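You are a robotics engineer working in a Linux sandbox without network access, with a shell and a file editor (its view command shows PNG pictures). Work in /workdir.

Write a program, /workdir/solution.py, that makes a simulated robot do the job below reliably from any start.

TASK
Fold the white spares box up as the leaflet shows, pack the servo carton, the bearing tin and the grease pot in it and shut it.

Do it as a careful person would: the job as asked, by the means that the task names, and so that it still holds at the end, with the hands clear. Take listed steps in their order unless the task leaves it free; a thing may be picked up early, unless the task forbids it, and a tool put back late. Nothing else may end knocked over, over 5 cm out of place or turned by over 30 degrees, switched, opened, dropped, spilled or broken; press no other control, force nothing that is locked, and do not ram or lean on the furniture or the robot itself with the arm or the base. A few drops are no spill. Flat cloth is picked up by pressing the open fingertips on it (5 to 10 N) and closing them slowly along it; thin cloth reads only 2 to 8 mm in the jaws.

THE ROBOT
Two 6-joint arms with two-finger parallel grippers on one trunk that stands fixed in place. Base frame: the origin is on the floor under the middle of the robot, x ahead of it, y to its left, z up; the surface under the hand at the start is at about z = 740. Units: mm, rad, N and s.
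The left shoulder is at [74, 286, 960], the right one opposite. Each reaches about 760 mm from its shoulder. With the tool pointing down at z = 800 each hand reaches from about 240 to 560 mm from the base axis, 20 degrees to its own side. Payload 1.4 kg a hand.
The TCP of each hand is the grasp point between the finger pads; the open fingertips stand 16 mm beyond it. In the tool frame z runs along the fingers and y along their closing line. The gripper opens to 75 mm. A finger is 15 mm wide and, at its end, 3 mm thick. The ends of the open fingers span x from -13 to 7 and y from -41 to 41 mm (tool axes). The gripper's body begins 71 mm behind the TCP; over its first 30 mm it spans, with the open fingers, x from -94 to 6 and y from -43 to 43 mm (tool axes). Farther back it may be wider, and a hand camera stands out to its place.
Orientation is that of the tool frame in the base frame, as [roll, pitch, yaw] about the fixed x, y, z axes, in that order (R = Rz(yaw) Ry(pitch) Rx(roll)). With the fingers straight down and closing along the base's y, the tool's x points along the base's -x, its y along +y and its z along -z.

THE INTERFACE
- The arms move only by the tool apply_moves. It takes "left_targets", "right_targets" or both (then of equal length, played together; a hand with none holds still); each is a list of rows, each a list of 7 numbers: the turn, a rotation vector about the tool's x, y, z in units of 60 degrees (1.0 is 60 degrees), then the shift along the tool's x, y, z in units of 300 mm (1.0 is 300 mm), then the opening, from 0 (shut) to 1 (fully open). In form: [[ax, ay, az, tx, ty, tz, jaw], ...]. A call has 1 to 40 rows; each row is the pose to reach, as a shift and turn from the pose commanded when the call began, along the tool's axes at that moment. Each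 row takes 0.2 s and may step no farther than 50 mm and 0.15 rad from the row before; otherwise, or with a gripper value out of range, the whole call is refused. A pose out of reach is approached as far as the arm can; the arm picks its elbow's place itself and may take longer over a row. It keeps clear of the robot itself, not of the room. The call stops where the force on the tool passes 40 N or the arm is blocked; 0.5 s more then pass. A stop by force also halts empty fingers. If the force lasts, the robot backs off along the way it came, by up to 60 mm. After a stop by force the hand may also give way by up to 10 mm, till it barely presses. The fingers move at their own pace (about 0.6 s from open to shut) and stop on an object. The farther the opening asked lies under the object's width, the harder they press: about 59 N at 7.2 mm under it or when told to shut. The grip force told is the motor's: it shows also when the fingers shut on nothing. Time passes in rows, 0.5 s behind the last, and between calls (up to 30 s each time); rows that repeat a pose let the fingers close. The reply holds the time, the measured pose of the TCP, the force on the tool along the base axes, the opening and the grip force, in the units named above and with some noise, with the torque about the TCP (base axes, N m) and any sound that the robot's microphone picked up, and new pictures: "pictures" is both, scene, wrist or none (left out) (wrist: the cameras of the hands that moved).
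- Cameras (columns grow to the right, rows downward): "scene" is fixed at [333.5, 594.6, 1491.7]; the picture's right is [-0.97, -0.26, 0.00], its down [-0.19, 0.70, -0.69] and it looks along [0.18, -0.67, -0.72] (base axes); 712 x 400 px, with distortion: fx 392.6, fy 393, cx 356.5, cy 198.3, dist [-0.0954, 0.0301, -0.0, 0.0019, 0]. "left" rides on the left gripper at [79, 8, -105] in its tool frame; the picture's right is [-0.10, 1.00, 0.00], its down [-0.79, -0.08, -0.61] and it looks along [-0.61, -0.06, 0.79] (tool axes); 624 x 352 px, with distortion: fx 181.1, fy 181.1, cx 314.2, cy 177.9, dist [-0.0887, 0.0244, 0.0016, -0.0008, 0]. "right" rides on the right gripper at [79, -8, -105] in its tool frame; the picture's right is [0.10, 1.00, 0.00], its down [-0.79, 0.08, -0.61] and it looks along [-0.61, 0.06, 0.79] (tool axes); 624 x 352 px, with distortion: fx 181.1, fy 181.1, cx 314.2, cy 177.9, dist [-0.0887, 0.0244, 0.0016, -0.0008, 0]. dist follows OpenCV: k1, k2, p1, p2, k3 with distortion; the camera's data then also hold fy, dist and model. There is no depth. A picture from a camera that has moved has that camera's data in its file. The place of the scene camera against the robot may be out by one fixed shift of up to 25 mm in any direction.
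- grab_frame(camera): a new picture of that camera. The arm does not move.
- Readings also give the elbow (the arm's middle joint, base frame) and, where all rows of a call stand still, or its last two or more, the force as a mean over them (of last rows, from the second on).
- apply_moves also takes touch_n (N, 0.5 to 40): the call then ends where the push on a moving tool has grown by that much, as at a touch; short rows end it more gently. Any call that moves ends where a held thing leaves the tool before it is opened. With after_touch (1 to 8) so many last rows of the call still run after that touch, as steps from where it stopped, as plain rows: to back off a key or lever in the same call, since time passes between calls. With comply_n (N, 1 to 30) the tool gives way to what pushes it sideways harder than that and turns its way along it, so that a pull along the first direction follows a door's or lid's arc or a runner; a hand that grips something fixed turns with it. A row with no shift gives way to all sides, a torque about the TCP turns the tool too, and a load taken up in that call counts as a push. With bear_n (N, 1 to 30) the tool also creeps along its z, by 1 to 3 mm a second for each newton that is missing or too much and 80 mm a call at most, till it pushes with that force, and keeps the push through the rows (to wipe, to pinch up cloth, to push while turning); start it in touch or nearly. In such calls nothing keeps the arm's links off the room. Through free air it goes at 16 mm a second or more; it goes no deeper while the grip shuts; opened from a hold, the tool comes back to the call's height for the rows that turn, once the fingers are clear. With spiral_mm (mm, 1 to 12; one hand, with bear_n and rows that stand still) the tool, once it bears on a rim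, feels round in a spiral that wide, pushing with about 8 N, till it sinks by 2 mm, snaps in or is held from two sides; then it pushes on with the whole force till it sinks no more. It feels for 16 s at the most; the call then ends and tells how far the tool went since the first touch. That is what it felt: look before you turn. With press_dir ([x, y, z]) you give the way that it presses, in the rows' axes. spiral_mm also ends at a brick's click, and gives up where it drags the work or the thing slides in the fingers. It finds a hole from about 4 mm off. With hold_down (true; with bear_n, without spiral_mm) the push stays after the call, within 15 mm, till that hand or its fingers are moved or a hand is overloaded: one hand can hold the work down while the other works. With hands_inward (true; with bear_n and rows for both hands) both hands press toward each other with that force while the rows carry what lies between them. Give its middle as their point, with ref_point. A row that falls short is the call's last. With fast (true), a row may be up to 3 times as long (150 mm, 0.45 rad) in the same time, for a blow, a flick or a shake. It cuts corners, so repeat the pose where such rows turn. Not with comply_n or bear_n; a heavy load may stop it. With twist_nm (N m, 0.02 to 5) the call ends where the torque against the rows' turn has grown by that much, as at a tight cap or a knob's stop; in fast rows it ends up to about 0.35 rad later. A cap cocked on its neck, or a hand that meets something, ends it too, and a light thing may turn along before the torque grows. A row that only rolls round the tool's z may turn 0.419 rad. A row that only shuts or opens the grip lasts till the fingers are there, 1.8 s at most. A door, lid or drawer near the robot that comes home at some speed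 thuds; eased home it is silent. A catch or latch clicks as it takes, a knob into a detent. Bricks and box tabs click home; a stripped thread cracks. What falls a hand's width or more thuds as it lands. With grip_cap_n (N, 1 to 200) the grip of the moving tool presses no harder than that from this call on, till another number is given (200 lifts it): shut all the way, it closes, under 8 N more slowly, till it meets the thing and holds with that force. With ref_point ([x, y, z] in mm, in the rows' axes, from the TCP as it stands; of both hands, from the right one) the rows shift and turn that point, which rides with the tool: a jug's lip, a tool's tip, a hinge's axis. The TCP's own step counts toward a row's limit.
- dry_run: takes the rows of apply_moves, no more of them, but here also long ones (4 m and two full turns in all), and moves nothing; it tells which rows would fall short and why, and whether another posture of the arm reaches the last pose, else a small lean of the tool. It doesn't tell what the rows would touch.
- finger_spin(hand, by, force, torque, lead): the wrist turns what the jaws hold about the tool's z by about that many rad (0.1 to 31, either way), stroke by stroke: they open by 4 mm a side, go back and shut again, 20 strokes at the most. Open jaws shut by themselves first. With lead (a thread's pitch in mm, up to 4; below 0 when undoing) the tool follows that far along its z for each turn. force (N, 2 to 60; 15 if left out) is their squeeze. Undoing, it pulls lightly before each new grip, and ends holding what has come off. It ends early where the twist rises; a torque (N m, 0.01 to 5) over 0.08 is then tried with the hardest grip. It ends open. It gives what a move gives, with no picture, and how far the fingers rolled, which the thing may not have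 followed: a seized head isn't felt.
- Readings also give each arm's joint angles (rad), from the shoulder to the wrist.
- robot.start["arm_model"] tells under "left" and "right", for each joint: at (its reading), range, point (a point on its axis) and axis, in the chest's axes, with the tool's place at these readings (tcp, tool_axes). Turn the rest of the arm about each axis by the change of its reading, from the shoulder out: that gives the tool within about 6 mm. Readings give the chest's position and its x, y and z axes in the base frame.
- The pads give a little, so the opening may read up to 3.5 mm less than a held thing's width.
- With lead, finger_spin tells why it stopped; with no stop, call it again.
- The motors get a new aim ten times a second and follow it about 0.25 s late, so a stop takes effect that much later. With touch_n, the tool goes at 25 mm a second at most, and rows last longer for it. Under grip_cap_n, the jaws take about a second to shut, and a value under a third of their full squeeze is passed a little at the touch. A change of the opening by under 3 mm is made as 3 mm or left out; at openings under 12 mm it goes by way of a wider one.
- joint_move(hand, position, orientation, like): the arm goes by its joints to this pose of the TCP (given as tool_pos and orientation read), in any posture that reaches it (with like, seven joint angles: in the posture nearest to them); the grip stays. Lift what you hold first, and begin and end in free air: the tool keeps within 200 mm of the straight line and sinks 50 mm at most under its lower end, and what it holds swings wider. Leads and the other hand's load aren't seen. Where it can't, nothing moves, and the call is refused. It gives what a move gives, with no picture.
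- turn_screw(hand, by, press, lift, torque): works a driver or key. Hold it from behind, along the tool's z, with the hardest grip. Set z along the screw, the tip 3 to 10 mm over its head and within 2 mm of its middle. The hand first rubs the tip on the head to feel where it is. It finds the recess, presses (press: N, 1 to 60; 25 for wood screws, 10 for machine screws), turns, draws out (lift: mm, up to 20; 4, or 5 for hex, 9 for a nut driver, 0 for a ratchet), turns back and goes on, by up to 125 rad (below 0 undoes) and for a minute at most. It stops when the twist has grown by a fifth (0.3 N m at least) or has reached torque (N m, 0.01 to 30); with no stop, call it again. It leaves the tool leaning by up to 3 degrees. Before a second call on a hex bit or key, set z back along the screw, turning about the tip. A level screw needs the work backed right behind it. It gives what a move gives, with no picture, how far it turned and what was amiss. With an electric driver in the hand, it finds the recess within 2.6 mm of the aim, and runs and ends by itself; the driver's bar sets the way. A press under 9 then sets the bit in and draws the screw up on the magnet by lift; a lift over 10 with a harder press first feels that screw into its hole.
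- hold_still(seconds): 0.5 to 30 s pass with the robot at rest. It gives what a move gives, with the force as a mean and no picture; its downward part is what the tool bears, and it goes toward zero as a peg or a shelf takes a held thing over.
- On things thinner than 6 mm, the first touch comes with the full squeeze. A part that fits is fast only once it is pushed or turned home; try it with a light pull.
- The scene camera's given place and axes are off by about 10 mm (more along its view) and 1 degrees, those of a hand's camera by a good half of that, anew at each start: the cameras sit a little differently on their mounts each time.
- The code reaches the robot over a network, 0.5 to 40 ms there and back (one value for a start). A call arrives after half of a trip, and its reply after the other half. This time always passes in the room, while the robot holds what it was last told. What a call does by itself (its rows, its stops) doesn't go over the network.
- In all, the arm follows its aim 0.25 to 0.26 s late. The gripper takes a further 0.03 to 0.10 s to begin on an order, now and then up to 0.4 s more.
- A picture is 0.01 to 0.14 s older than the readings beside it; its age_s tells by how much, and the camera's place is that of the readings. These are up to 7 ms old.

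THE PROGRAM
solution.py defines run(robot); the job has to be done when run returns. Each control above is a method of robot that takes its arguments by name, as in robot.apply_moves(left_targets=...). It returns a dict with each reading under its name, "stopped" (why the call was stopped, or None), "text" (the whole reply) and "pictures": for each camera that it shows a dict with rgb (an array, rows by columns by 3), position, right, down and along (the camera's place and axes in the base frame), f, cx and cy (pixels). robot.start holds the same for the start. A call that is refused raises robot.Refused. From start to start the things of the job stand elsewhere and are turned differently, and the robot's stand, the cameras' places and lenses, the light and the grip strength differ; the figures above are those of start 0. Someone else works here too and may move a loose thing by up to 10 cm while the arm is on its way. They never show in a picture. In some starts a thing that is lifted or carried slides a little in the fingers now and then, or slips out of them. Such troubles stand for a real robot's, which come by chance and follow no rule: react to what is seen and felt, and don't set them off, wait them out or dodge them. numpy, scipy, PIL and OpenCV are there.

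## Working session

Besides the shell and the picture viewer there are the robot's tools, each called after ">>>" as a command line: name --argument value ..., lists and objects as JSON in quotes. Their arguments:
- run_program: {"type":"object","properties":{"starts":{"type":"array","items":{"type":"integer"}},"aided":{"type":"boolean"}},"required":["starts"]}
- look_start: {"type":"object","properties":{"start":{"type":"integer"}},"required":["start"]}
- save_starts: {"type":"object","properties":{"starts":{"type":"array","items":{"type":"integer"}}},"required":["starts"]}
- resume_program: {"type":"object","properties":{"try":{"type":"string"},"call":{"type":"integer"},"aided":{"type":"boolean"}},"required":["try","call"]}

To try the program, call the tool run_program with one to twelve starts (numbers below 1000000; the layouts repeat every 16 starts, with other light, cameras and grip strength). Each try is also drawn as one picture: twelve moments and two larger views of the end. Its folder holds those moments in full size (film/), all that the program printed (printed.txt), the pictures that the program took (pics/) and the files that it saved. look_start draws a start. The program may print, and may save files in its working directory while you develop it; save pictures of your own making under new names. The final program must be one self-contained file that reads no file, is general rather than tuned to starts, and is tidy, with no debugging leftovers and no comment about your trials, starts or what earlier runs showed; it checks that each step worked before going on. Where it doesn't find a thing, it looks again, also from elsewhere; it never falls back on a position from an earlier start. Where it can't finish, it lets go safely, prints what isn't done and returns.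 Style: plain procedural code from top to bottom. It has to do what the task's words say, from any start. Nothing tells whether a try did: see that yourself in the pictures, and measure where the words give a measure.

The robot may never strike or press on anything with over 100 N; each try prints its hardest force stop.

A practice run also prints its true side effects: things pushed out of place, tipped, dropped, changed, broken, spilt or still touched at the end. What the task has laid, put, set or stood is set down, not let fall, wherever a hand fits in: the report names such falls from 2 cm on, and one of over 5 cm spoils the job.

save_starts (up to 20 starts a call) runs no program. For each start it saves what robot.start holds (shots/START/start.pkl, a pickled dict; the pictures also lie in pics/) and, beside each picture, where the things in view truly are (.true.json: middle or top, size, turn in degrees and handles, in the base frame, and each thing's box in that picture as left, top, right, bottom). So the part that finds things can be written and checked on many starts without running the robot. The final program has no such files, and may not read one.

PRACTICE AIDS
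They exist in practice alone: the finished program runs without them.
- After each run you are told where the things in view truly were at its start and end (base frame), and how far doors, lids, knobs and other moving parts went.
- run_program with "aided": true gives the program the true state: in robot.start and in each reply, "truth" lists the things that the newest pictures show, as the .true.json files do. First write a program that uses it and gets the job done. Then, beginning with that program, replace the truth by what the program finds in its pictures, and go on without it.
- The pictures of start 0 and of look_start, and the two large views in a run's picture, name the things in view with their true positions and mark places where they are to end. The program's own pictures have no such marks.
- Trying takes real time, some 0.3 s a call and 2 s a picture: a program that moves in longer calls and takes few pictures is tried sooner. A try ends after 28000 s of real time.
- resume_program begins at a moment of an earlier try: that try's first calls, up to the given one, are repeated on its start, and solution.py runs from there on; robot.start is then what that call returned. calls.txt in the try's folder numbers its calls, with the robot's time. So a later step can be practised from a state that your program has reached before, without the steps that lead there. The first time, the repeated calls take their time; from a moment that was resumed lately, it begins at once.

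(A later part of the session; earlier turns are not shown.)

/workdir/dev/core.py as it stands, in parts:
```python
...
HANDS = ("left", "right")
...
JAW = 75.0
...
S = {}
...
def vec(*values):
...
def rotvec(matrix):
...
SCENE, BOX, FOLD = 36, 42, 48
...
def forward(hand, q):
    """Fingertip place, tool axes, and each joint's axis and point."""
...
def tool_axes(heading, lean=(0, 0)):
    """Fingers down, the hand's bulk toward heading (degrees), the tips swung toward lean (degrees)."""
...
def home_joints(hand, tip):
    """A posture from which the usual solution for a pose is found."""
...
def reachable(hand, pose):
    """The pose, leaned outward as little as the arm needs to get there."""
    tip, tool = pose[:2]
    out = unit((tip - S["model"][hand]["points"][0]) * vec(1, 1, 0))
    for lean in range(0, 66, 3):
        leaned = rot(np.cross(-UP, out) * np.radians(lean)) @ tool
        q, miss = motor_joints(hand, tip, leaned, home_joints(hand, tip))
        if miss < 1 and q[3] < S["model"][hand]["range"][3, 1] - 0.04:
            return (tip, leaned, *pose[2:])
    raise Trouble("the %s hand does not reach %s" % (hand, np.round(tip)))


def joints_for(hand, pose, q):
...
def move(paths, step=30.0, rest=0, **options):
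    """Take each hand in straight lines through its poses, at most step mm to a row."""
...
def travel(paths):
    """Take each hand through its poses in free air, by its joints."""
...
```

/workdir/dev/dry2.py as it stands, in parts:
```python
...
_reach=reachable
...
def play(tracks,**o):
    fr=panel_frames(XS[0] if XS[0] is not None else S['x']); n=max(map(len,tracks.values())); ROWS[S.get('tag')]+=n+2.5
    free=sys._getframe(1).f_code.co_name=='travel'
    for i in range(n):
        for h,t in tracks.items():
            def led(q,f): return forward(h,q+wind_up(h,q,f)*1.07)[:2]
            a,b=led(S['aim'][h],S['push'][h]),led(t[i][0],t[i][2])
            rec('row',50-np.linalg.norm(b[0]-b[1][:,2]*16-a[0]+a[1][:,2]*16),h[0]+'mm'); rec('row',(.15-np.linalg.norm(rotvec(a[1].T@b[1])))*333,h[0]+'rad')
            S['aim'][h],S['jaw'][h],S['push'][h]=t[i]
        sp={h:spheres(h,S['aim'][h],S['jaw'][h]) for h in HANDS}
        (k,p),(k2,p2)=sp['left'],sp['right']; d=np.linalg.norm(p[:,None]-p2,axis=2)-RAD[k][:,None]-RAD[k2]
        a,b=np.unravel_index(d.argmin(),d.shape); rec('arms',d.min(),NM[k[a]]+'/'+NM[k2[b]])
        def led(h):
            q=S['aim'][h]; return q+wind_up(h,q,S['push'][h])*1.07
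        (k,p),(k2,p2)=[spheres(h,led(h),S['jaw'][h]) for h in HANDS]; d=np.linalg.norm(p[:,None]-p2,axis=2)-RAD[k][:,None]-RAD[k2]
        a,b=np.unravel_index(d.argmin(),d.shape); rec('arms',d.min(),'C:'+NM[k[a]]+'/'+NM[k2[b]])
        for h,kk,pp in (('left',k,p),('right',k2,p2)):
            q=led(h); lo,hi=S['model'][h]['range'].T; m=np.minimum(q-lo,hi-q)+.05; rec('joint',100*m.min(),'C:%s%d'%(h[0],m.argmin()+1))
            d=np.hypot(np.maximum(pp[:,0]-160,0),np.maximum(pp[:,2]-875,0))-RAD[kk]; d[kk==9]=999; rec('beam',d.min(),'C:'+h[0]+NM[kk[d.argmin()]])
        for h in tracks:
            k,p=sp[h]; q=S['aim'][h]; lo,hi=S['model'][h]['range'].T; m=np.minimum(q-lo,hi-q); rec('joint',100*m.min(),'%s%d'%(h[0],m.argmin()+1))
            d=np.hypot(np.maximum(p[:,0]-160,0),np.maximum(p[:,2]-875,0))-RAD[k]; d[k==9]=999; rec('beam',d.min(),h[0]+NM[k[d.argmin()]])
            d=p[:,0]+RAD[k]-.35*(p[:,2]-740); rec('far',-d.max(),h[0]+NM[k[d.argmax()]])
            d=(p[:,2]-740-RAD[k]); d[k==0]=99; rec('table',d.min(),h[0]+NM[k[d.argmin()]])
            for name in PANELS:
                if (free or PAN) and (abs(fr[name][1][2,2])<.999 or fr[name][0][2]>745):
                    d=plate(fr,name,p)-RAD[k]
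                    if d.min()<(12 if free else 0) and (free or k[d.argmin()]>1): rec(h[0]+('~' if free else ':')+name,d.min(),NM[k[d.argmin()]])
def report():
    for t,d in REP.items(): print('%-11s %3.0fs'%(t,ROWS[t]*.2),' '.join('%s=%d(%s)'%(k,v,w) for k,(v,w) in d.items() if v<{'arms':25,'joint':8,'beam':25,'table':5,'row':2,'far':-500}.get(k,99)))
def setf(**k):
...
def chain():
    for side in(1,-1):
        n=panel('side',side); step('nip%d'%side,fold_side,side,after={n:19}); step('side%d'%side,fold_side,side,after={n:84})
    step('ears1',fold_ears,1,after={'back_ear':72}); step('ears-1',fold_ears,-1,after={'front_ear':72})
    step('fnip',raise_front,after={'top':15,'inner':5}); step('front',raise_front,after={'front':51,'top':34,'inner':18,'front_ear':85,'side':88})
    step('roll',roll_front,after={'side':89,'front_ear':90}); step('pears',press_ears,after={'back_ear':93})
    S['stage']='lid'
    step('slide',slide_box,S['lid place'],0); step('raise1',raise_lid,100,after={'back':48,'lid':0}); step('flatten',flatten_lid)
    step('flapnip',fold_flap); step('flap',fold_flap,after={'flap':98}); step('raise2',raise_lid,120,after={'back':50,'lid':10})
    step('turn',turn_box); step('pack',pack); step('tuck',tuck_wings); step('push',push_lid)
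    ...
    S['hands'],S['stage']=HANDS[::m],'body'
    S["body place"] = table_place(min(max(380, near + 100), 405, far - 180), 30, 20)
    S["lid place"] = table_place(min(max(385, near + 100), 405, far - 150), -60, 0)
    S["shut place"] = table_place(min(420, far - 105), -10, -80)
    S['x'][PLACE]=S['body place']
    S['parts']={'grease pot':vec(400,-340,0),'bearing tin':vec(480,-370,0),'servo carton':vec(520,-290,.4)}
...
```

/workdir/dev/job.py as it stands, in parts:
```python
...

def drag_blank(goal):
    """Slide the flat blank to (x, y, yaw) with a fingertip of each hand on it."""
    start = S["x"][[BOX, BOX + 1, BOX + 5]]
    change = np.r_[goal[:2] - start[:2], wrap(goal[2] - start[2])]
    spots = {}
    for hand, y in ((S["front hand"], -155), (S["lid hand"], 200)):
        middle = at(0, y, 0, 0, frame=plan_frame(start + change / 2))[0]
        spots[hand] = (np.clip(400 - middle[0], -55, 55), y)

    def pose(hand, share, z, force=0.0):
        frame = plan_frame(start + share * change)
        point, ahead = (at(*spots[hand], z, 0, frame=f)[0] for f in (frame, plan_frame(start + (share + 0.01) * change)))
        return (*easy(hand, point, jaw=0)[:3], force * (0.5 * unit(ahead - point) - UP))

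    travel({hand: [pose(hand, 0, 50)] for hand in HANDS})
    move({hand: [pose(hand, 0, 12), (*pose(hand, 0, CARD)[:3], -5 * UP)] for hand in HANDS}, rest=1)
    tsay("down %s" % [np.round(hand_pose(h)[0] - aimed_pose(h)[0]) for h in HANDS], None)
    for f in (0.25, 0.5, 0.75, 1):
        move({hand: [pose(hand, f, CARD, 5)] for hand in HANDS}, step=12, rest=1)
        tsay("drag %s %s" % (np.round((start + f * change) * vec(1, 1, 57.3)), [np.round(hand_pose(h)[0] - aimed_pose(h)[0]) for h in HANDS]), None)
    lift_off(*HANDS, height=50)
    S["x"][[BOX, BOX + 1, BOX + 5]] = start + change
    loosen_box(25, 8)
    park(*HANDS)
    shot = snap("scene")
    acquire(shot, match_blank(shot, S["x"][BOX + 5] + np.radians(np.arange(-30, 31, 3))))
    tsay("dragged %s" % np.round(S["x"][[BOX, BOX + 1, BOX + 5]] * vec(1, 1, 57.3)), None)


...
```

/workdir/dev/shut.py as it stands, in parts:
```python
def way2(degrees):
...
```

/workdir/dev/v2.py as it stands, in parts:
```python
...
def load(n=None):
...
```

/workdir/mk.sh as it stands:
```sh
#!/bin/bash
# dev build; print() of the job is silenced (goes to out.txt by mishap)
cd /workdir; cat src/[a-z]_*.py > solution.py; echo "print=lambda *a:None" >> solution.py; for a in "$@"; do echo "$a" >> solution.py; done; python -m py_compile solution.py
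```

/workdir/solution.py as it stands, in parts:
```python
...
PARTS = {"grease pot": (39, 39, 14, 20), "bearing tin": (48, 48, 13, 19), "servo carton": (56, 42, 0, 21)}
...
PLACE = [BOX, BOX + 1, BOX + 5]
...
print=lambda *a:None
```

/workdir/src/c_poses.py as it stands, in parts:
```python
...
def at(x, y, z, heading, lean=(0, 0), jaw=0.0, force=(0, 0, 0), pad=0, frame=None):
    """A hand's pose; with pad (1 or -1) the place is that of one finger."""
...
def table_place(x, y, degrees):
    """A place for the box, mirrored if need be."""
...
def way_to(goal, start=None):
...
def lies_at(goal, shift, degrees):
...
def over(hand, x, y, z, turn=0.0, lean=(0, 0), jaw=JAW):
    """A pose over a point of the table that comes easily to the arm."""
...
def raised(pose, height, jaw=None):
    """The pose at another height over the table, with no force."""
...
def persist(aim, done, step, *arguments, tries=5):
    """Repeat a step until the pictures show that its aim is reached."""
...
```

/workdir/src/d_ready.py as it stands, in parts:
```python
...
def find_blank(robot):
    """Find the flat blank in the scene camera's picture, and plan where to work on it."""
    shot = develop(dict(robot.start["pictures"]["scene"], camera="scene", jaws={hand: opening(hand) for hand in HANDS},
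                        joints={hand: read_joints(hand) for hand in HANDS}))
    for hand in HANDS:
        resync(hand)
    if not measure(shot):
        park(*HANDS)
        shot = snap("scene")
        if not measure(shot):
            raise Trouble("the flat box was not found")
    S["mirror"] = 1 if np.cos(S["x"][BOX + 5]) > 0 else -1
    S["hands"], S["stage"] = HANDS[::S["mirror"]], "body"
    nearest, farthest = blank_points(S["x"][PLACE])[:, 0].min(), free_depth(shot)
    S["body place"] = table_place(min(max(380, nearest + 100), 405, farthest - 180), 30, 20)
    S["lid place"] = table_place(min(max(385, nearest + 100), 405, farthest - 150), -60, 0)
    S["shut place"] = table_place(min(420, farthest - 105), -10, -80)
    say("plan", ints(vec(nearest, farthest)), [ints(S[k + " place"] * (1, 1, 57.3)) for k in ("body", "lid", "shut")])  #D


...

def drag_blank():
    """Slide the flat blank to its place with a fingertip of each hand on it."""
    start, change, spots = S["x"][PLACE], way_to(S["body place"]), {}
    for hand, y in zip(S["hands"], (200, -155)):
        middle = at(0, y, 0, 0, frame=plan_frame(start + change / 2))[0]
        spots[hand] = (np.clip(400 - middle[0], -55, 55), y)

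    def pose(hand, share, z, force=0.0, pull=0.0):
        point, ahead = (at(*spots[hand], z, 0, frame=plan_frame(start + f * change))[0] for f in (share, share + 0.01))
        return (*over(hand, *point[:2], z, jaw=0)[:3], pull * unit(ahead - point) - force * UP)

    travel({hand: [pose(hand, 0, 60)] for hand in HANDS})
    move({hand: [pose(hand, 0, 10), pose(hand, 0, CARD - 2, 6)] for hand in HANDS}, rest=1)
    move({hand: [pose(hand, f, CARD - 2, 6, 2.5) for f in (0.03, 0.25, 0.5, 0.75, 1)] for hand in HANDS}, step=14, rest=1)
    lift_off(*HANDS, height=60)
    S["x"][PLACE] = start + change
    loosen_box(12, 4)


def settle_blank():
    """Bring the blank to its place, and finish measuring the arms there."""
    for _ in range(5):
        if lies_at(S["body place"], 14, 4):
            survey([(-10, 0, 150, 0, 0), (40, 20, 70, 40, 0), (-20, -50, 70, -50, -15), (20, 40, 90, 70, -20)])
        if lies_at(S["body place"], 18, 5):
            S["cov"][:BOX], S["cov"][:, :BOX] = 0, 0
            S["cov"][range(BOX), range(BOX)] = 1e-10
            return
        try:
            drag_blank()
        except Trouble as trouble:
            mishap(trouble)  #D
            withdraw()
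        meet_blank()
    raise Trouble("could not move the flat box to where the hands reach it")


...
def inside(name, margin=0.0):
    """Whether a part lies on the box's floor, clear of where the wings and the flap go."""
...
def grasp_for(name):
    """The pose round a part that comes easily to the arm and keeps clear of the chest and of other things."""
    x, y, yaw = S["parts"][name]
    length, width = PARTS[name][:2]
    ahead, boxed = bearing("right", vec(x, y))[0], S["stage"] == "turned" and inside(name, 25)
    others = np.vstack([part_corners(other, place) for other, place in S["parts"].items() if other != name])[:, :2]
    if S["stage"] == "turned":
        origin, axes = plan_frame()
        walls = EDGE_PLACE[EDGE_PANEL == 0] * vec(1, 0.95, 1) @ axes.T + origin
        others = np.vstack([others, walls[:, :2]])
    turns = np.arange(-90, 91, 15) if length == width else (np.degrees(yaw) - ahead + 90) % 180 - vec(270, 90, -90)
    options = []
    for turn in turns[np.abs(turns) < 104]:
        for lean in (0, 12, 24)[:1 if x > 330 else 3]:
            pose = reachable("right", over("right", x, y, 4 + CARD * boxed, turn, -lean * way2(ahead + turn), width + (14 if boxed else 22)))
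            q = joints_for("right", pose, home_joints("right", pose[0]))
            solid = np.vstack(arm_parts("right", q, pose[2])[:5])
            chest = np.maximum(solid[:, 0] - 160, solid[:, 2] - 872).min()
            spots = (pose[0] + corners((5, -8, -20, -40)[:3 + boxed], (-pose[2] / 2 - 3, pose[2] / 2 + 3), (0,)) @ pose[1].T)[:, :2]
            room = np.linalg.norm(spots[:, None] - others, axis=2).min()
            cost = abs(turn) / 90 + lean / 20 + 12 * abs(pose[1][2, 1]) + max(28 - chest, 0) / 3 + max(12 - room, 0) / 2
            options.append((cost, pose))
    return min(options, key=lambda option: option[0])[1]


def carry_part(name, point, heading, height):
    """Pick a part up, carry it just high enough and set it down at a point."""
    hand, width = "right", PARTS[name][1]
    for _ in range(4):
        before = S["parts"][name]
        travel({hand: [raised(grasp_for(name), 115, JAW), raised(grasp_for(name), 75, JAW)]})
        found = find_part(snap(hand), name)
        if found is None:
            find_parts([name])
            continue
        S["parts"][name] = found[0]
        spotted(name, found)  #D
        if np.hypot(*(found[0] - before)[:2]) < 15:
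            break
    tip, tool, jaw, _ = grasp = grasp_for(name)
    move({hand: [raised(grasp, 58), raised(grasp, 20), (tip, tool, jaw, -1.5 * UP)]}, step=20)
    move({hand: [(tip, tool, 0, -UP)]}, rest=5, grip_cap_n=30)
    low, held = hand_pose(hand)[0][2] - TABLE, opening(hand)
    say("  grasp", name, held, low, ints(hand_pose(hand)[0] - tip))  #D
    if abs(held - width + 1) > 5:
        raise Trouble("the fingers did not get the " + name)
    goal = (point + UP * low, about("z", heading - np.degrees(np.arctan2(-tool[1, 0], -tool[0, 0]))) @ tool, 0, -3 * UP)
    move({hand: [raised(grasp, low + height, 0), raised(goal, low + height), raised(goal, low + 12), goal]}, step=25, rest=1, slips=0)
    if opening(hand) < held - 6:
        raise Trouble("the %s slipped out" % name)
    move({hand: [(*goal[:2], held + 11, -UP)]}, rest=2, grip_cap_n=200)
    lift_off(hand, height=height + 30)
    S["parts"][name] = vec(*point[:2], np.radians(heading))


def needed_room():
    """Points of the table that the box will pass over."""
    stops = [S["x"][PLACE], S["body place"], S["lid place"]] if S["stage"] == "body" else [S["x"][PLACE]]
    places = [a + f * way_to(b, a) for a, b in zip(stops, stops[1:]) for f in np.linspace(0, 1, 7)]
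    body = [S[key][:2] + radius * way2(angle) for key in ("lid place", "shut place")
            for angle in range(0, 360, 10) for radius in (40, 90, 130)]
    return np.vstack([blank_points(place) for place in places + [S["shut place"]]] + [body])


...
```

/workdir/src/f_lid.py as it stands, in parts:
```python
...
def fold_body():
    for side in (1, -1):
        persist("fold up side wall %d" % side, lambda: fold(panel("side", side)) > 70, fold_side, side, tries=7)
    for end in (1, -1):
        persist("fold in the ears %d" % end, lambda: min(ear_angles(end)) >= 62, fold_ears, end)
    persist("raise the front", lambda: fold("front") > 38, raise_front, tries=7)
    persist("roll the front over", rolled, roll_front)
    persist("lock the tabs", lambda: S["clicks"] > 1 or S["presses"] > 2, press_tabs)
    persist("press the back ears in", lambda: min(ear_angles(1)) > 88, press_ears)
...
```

```bash
cd /workdir/dev; sed -n '128,131p' ../src/e_fold.py; cat > /tmp/t.py <<'EOF'
import sys
sys.argv=['x']
src=open('/workdir/dev/dry2.py').read().split("if __name__")[0]
exec(src)
S['mirror']=1; S['hands']=HANDS
for h in HANDS: print(h,S['model'][h]['range'].T)
S['x'][PLACE]=table_place(405,30,20)
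for lean in (0,):
  for a in (65,95,120,130):
    c,s=way2(a); hinge=96
    p=at((hinge-47*s),(70.7+47*c)*-1,33,90-65,(0,8),36,pad=1)
    r=_reach('right',p); print(a,p[0],np.degrees(np.linalg.norm(rotvec(r[1]@p[1].T))),joints_for('right',r,home_joints('right',p[0])))
# geometry of j5 in tool frame
q=home_joints('right',vec(400,-100,800)); tip,Rm,ax,P=forward('right',q); print((P-tip)@Rm)
EOF
python /tmp/t.py
```

```text
            break
        effort = np.clip(effort + 0.064 * (aim - angle), 0, 3)
    move({hand: [pose(120), pose(95), pose(65), pose(65, z=85)]})

left [[-2.5 -1.4  0.1 -1.4  0.1 -2. ]
 [ 2.9  2.   3.   1.4  3.   2. ]]
right [[-2.5 -1.4  0.1 -1.4  0.1 -2. ]
 [ 2.9  2.   3.   1.4  3.   2. ]]
65 [498.8 -49.4 770.7] 3.999999999999992 [ 0.5  1.3  0.6  1.2  1.4 -0.3]
95 [486.7 -28.3 770.7] 1.9999999999999956 [ 0.5  1.4  0.2  1.4  1.4 -0.2]
120 [485.8  -8.  770.7] 5.99999999999999 [ 0.6  1.3  0.6  1.2  1.4 -0.2]
130 [487.9  -0.1 770.7] 5.99999999999999 [ 0.6  1.4  0.4  1.3  1.4 -0.2]
[[ 424.3   -0.1 -168.6]
 [ 398.7    0.  -206.3]
 [ 185.2    0.1 -361.6]
 [ -43.9    0.1 -256.3]
 [ -83.5   -0.  -182.3]
 [ -44.    -0.  -147. ]]
```

```bash
cd /workdir/dev; cat > /tmp/t.py <<'EOF'
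import sys
sys.argv=['x']
src=open('/workdir/dev/dry2.py').read().split("if __name__")[0]
exec(src)
np.set_printoptions(precision=2)
S['mirror']=1; S['hands']=HANDS
for q3 in (0.05,0.15,.25,.35,.45,.55,.65,.8,1):
    P=forward('right',vec(0,1,q3,1,1.5,0))[3]; print(q3,np.linalg.norm(P[3]-P[1]))
for z in (0,30,120,200):
  for r in (440,460,480,500,520,540):
    p=(vec(60+r,-300,740+z),tool_axes(0),0,np.zeros(3)); p2=_reach('right',p)
    print(z,r,round(np.degrees(np.linalg.norm(rotvec(p2[1]@p[1].T)))),joints_for('right',p2,home_joints('right',p[0]))[1:4],end=' | ')
  print()
EOF
python /tmp/t.py
```

```text
0.05 513.8589787271773
0.15 515.6666460817358
0.25 516.1861031240644
0.35 515.4160494043944
0.45 513.358412739003
0.55 510.0183444772192
0.65 505.4042068591711
0.8 496.1202573195575
1 479.41665381033437
0 440 0 [1.06 1.14 0.95] | 0 460 0 [1.16 0.94 1.05] | 0 480 0 [1.3  0.65 1.19] | 0 500 2 [1.5  0.24 1.37] | 0 520 8 [1.33 0.56 1.1 ] | 0 540 12 [1.36 0.52 1.06] | 
30 440 0 [1.01 1.11 1.03] | 30 460 0 [1.11 0.9  1.13] | 30 480 0 [1.27 0.59 1.28] | 30 500 4 [1.29 0.54 1.25] | 30 520 8 [1.32 0.48 1.21] | 30 540 12 [1.35 0.4  1.17] | 
120 440 0 [0.93 0.89 1.33] | 120 460 2 [1.01 0.74 1.36] | 120 480 6 [1.03 0.7  1.32] | 120 500 8 [1.15 0.45 1.4 ] | 120 520 12 [1.19 0.37 1.37] | 120 540 16 [1.26 0.24 1.36] | 
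200 440 8 [0.75 0.87 1.38] | 200 460 10 [0.83 0.74 1.4 ] | 200 480 14 [0.84 0.72 1.34] | 200 500 16 [0.94 0.53 1.39] | 200 520 20 [0.96 0.52 1.32] | 200 540 24 [0.97 0.51 1.25] | 
```

```bash
cd /workdir; ls shots/3 shots/3/pics; python - <<'EOF'
import json,glob
for s in (3,15,0):
    for f in glob.glob('shots/%d/pics/*scene*.true.json'%s):
        d=json.load(open(f))
        for t in (d if isinstance(d,list) else d.get('things',d)):
            if 'leaf' in str(t).lower() or 'sheet' in str(t).lower(): print(s,t)
        print([t['name'] for t in d][:30])
EOF
```

```text
shots/3:
pics
start.pkl

shots/3/pics:
000_left.json
000_left.png
000_left.true.json
000_right.json
000_right.png
000_right.true.json
000_scene.json
000_scene.png
000_scene.true.jsonTraceback (most recent call last):
  File "<stdin>", line 7, in <module>
TypeError: string indices must be integers, not 'str'
```

View /workdir/shots/3/pics/000_scene.png

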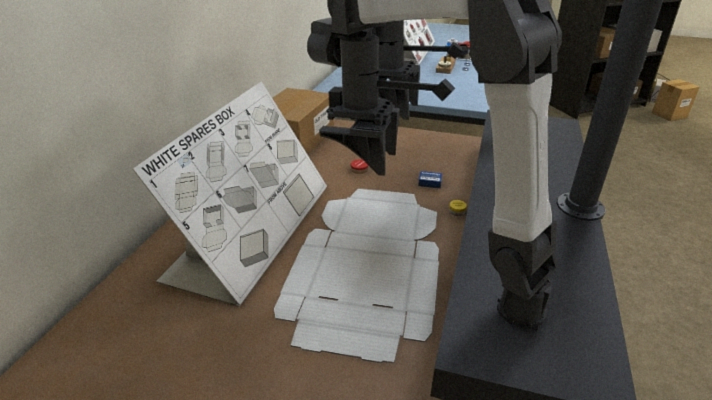

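```bash
cd /workdir; python - <<'EOF'
import json,numpy as np,cv2
d=json.load(open('shots/3/pics/000_scene.json')); t=json.load(open('shots/3/pics/000_scene.true.json'))
print(t.keys() if isinstance(t,dict) else '', [x['name'] for x in t.get('things',[])][:6] if isinstance(t,dict) else '')
K=np.array([[d['f'],0,d['cx']],[0,d.get('fy',d['f']),d['cy']],[0,0,1]]); A=np.array([d['right'],d['down'],d['along']]).T; P=np.array(d['position'])
def ray(u,v):
    p=cv2.undistortPoints(np.array([[[u,v]]],float),K,np.array(d['dist']))[0,0]; return A@np.r_[p,1]
def hit(u,v,k,c):
    r=ray(u,v); return P+r*(c-P[k])/r[k]
b1,b2=hit(240,303,2,740),hit(327,188,2,740); print(b1,b2)
print(hit(134,165,1,b1[1]),hit(262,82,1,b2[1]))
print('beam front',hit(432,368,2,810),hit(487,113,2,810),hit(432,368,2,850),hit(487,113,2,850),hit(432,368,2,780),hit(487,113,2,780))
print('box',hit(283,125,2,740),hit(322,140,2,740))
EOF
```

```text
dict_keys(['time_s', 'things']) ['white spares box', 'servo carton', 'white spares box inside', 'bearing tin', 'grease pot', 'white spares box lid flap']
[510.12903916 333.1861482  740.        ] [496.29502372 -56.87928468 740.        ]
[652.06638416 333.1861482  990.91194911] [639.39331107 -56.87928468 988.04345437]
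beam front [169.12589164 410.77241359 810.        ] [ 159.4967466  -468.01452817  810.        ] [168.13998911 439.57427006 850.        ] [ 159.26874608 -370.04408124  850.        ] [169.86531854 389.17102124 780.        ] [ 159.66774699 -541.49236336  780.        ]
box [ 753.28290437 -350.75012522  740.        ] [ 600.7827745  -290.90003865  740.        ]
```

```bash
cd /workdir
python - <<'EOF'
import re
def sub(f,a,b,n=1):
    s=open(f).read(); assert s.count(a)>=1,(f,a); open(f,'w').write(s.replace(a,b) if n==0 else s.replace(a,b,n))
sub('dev/dry2.py',"d=p[:,0]+RAD[k]-.35*(p[:,2]-740)","d=p[:,0]+1.15*RAD[k]-.57*(p[:,2]-740)")
sub('dev/dry2.py',"'far':-500}","'far':15-far}")
sub('src/a_core.py','''if miss < 1 and q[3] < S["model"][hand]["range"][3, 1] - 0.04:''','''if miss < 1 and q[2] > 0.58 and q[3] < S["model"][hand]["range"][3, 1] - 0.04:''')
sub('src/d_ready.py','''        for lean in (0, 12, 24)[:1 if x > 330 else 3]:''','''        for lean in (-10, 0, 12, 24)[:2 if x > 330 else 4]:''')
sub('src/d_ready.py','''abs(turn) / 90 + lean / 20 +''','''abs(turn) / 90 + lean / 30 +''')
sub('src/d_ready.py','''    hand, width = "right", PARTS[name][1]
    for _ in range(4):
        before = S["parts"][name]
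        travel({hand: [raised(grasp_for(name), 115, JAW), raised(grasp_for(name), 75, JAW)]})
''','''    hand, width = "right", PARTS[name][1]
    past_lid = [over(hand, S["x"][BOX], S["x"][BOX + 1] - 170, height + 40)] * (S["stage"] == "turned" and not inside(name, 25))
    if past_lid:
        travel({hand: past_lid})
    for _ in range(4):
        before = S["parts"][name]
        travel({hand: [raised(grasp_for(name), 115, JAW), raised(grasp_for(name), 75, JAW)]})
''')
sub('src/d_ready.py','''    move({hand: [raised(grasp, low + height, 0), raised(goal, low + height), raised(goal, low + 12), goal]}, step=25, rest=1, slips=0)
''','''    way = [grasp] + [(pose[0], *goal[1:]) for pose in past_lid if point[1] > pose[0][1]] + [goal]
    move({hand: [raised(pose, low + height, 0) for pose in way] + [raised(goal, low + 12), goal]}, step=25, rest=1, slips=0)
''')
EOF
cd dev; (python dry2.py -1 505 150 > /tmp/a1 &  python dry2.py 1 725 305 > /tmp/a2; wait); for f in 1 2; do echo "--- $f"; grep -v 's $' /tmp/a$f; done
```

```text
--- 1
nip1         15s arms=13(fback/j5@nip:26<fold_side:91)
side1        29s beam=-7(C:lcam@hold:100<fold_side:93)
nip-1        15s beam=-18(C:lbody@nip:19<fold_side:91)
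nip-1/obs     3s beam=18(C:ltip)
side-1       29s arms=20(j5/wrist) beam=-31(C:lcyl@bend_over:61<fold_side:94) r:side-=-3(fback@hold:100<fold_side:93)
ears1        36s beam=-14(C:rbody@fold_ear:114<fold_ears:142)
ears-1       37s beam=-9(C:rcam@hold:100<fold_ears:139) r:back ear-=-5(fback@hold:100<fold_ears:139)
fnip         13s l:front ear-=0(fback@nip:28<raise_front:163)
front        20s beam=-1(C:rcam@hold:100<raise_front:170)
roll         34s beam=-1(C:rcam@hold:100<roll_front:201) l:inner=-15(fback@steer:108<roll_front:211) l:tab-=-7(fback@steer:108<roll_front:211)
pears        38s arms=-1(C:j5/fback@press_ears:257<chain:113) beam=15(C:rcam)
flatten      19s r:flap=-30(cyl@flatten_lid:63<chain:115) r:lid=-18(cyl@flatten_lid:62<chain:115) r:wing-=-7(body@flatten_lid:62<chain:115)
flap         25s arms=21(body/fback)
turn         11s joint=0(l6@slide_box:269<turn_box:81)
pack         47s far=-556(rfback) r~flap=4(fback@carry_part:168<pack:260)
tuck         42s arms=22(j5/j5) joint=0(l6@pinch_front:238<tuck_wings:122) beam=1(C:rcam@tuck_wings:142<chain:117) lean=-9(r@tuck_wings:125<chain:117)
push         20s r:lid=-6(fback@push_lid:171<chain:117) r:flap=-15(fback@push_lid:171<chain:117) r~lid=0(finger@push_lid:170<chain:117) r~flap=-7(finger@push_lid:170<chain:117)
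--- 2
nip1         15s arms=16(j5/fback)
nip1/obs      4s joint=7(r4@observe:24<chain:110)
side1        29s lean=-9(l@bend_over:60<fold_side:94)
side1/obs     3s joint=7(r4@observe:24<chain:110)
nip-1        15s joint=5(r4@lift_off:75<nip:29)
nip-1/obs     3s joint=5(r4@observe:24<chain:110)
side-1       29s arms=17(wrist/j5) joint=7(r4@bend_over:82<fold_side:94) l:side+=-3(fback@hold:100<fold_side:93)
side-1/obs    3s joint=7(r4@observe:24<chain:110)
ears1/obs     1s joint=7(r4@observe:24<chain:111)
ears-1       37s joint=7(r4@fold_ears:143<chain:111) l:back ear+=-5(fback@hold:100<fold_ears:139) lean=-7(r@fold_ear:112<fold_ears:142)
ears-1/obs    1s joint=7(r4@observe:24<chain:111)
fnip         13s r:front ear+=0(fback@nip:28<raise_front:163)
fnip/obs      2s joint=7(r4@observe:24<chain:112)
front/obs     1s joint=7(r4@observe:24<chain:112)
roll         34s r:inner=-15(fback@steer:108<roll_front:211) r:tab+=-7(fback@steer:108<roll_front:211)
roll/obs      1s joint=7(r4@observe:24<chain:113)
pears        38s arms=0(C:fback/j5@press_ears:257<chain:113)
pears/obs     1s joint=7(r4@observe:24<chain:113)
flatten      19s lean=-1(l@flatten_lid:60<chain:115) l:flap=-30(cyl@flatten_lid:63<chain:115) l:lid=-18(cyl@flatten_lid:62<chain:115) l:wing+=-7(body@flatten_lid:62<chain:115)
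flap         25s arms=21(fback/body)
turn         11s joint=3(r6@lift_off:75<let_go:80)
tuck         42s arms=24(C:j5/j5) joint=3(r6@lift_off:75<let_go:80) beam=21(C:lcam) lean=-13(l@tuck_wings:125<chain:117)
push         20s l:lid=-6(fback@push_lid:171<chain:117) l:flap=-15(fback@push_lid:171<chain:117) l~lid=0(finger@push_lid:170<chain:117) l~flap=-7(finger@push_lid:170<chain:117)
```

```bash
cd /workdir; cat > dev/ed.py <<'EOF'
def sub(f,a,b):
    f='/workdir/'+(f if '/' in f else [x for x in ('src/a_core.py','src/b_vision.py','src/c_poses.py','src/d_ready.py','src/e_fold.py','src/f_lid.py','src/z_dbg.py') if x[4]==f][0])
    s=open(f).read(); assert s.count(a)==1,(f,s.count(a),a); open(f,'w').write(s.replace(a,b))
EOF
cd dev; python - <<'EOF'
from ed import sub
sub('d','''    S["body place"] = table_place(min(max(380, nearest + 100), 405, farthest - 180), 30, 20)
    S["lid place"] = table_place(min(max(385, nearest + 100), 405, farthest - 150), -60, 0)
''','''    depth = np.clip(nearest + 100, 385, 400)
    S["blank place"] = table_place(min(depth, farthest - 178), 30, 20)
    S["body place"] = table_place(min(depth, farthest - 140), 30, 20)
    S["lid place"] = table_place(min(depth, farthest - 140), -60, 0)
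''')
sub('d','for k in ("body", "lid", "shut")','for k in ("blank", "body", "lid", "shut")')
sub('d','def drag_blank():\n    """Slide the flat blank to its place with','def drag_blank(goal):\n    """Slide the blank to a place with')
sub('d','way_to(S["body place"]), {}','way_to(goal), {}')
sub('d','lies_at(S["body place"], 14, 4)','lies_at(S["blank place"], 14, 4)')
sub('d','lies_at(S["body place"], 18, 5)','lies_at(S["blank place"], 18, 5)')
sub('d','            drag_blank()\n','            drag_blank(S["blank place"])\n')
sub('d','[S["x"][PLACE], S["body place"], S["lid place"]] if','[S["x"][PLACE], S["blank place"], S["lid place"]] if')
sub('f','''fold_side, side, tries=7)
''','''fold_side, side, tries=7)
        persist("slide the box back", lambda: lies_at(S["body place"], 18, 6), drag_blank, S["body place"])
''')
sub('dev/dry2.py','''    S["body place"] = table_place(min(max(380, near + 100), 405, far - 180), 30, 20)
    S["lid place"] = table_place(min(max(385, near + 100), 405, far - 150), -60, 0)
''','''    depth = np.clip(near + 100, 385, 400)
    S["blank place"] = table_place(min(depth, far - 178), 30, 20)
    S["body place"] = table_place(min(depth, far - 140), 30, 20)
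    S["lid place"] = table_place(min(depth, far - 140), -60, 0)
''')
sub('dev/dry2.py',"S['x'][PLACE]=S['body place']","S['x'][PLACE]=S['blank place']")
sub('dev/dry2.py',"after={n:84})\n","after={n:84}); S['x'][PLACE]=S['body place']\n")
EOF
cat > ../rs.py <<'EOF'
#!/usr/bin/env python3
# rs.py RUN CKNAME ENTRYCODE : append the checkpoint to solution.py; prints try and call for resume_program
import sys,glob,pickle,base64,os
d=glob.glob('/workdir/runs/%03d_*'%int(sys.argv[1]))[0]
cks=pickle.load(open(d+'/log.pkl','rb'))['ck']; ck=cks[[k for k in cks if k.startswith(sys.argv[2])][-1]]
open('/workdir/solution.py','a').write('\nRESUME=%r\nENTRY=%r\n'%(base64.b64encode(pickle.dumps(ck)),sys.argv[3]))
print('try',os.path.basename(d),'call',ck[0])
EOF
cd ..; ./mk.sh "STOP='fold up side wall -1'"
```

```text
(no output)
```

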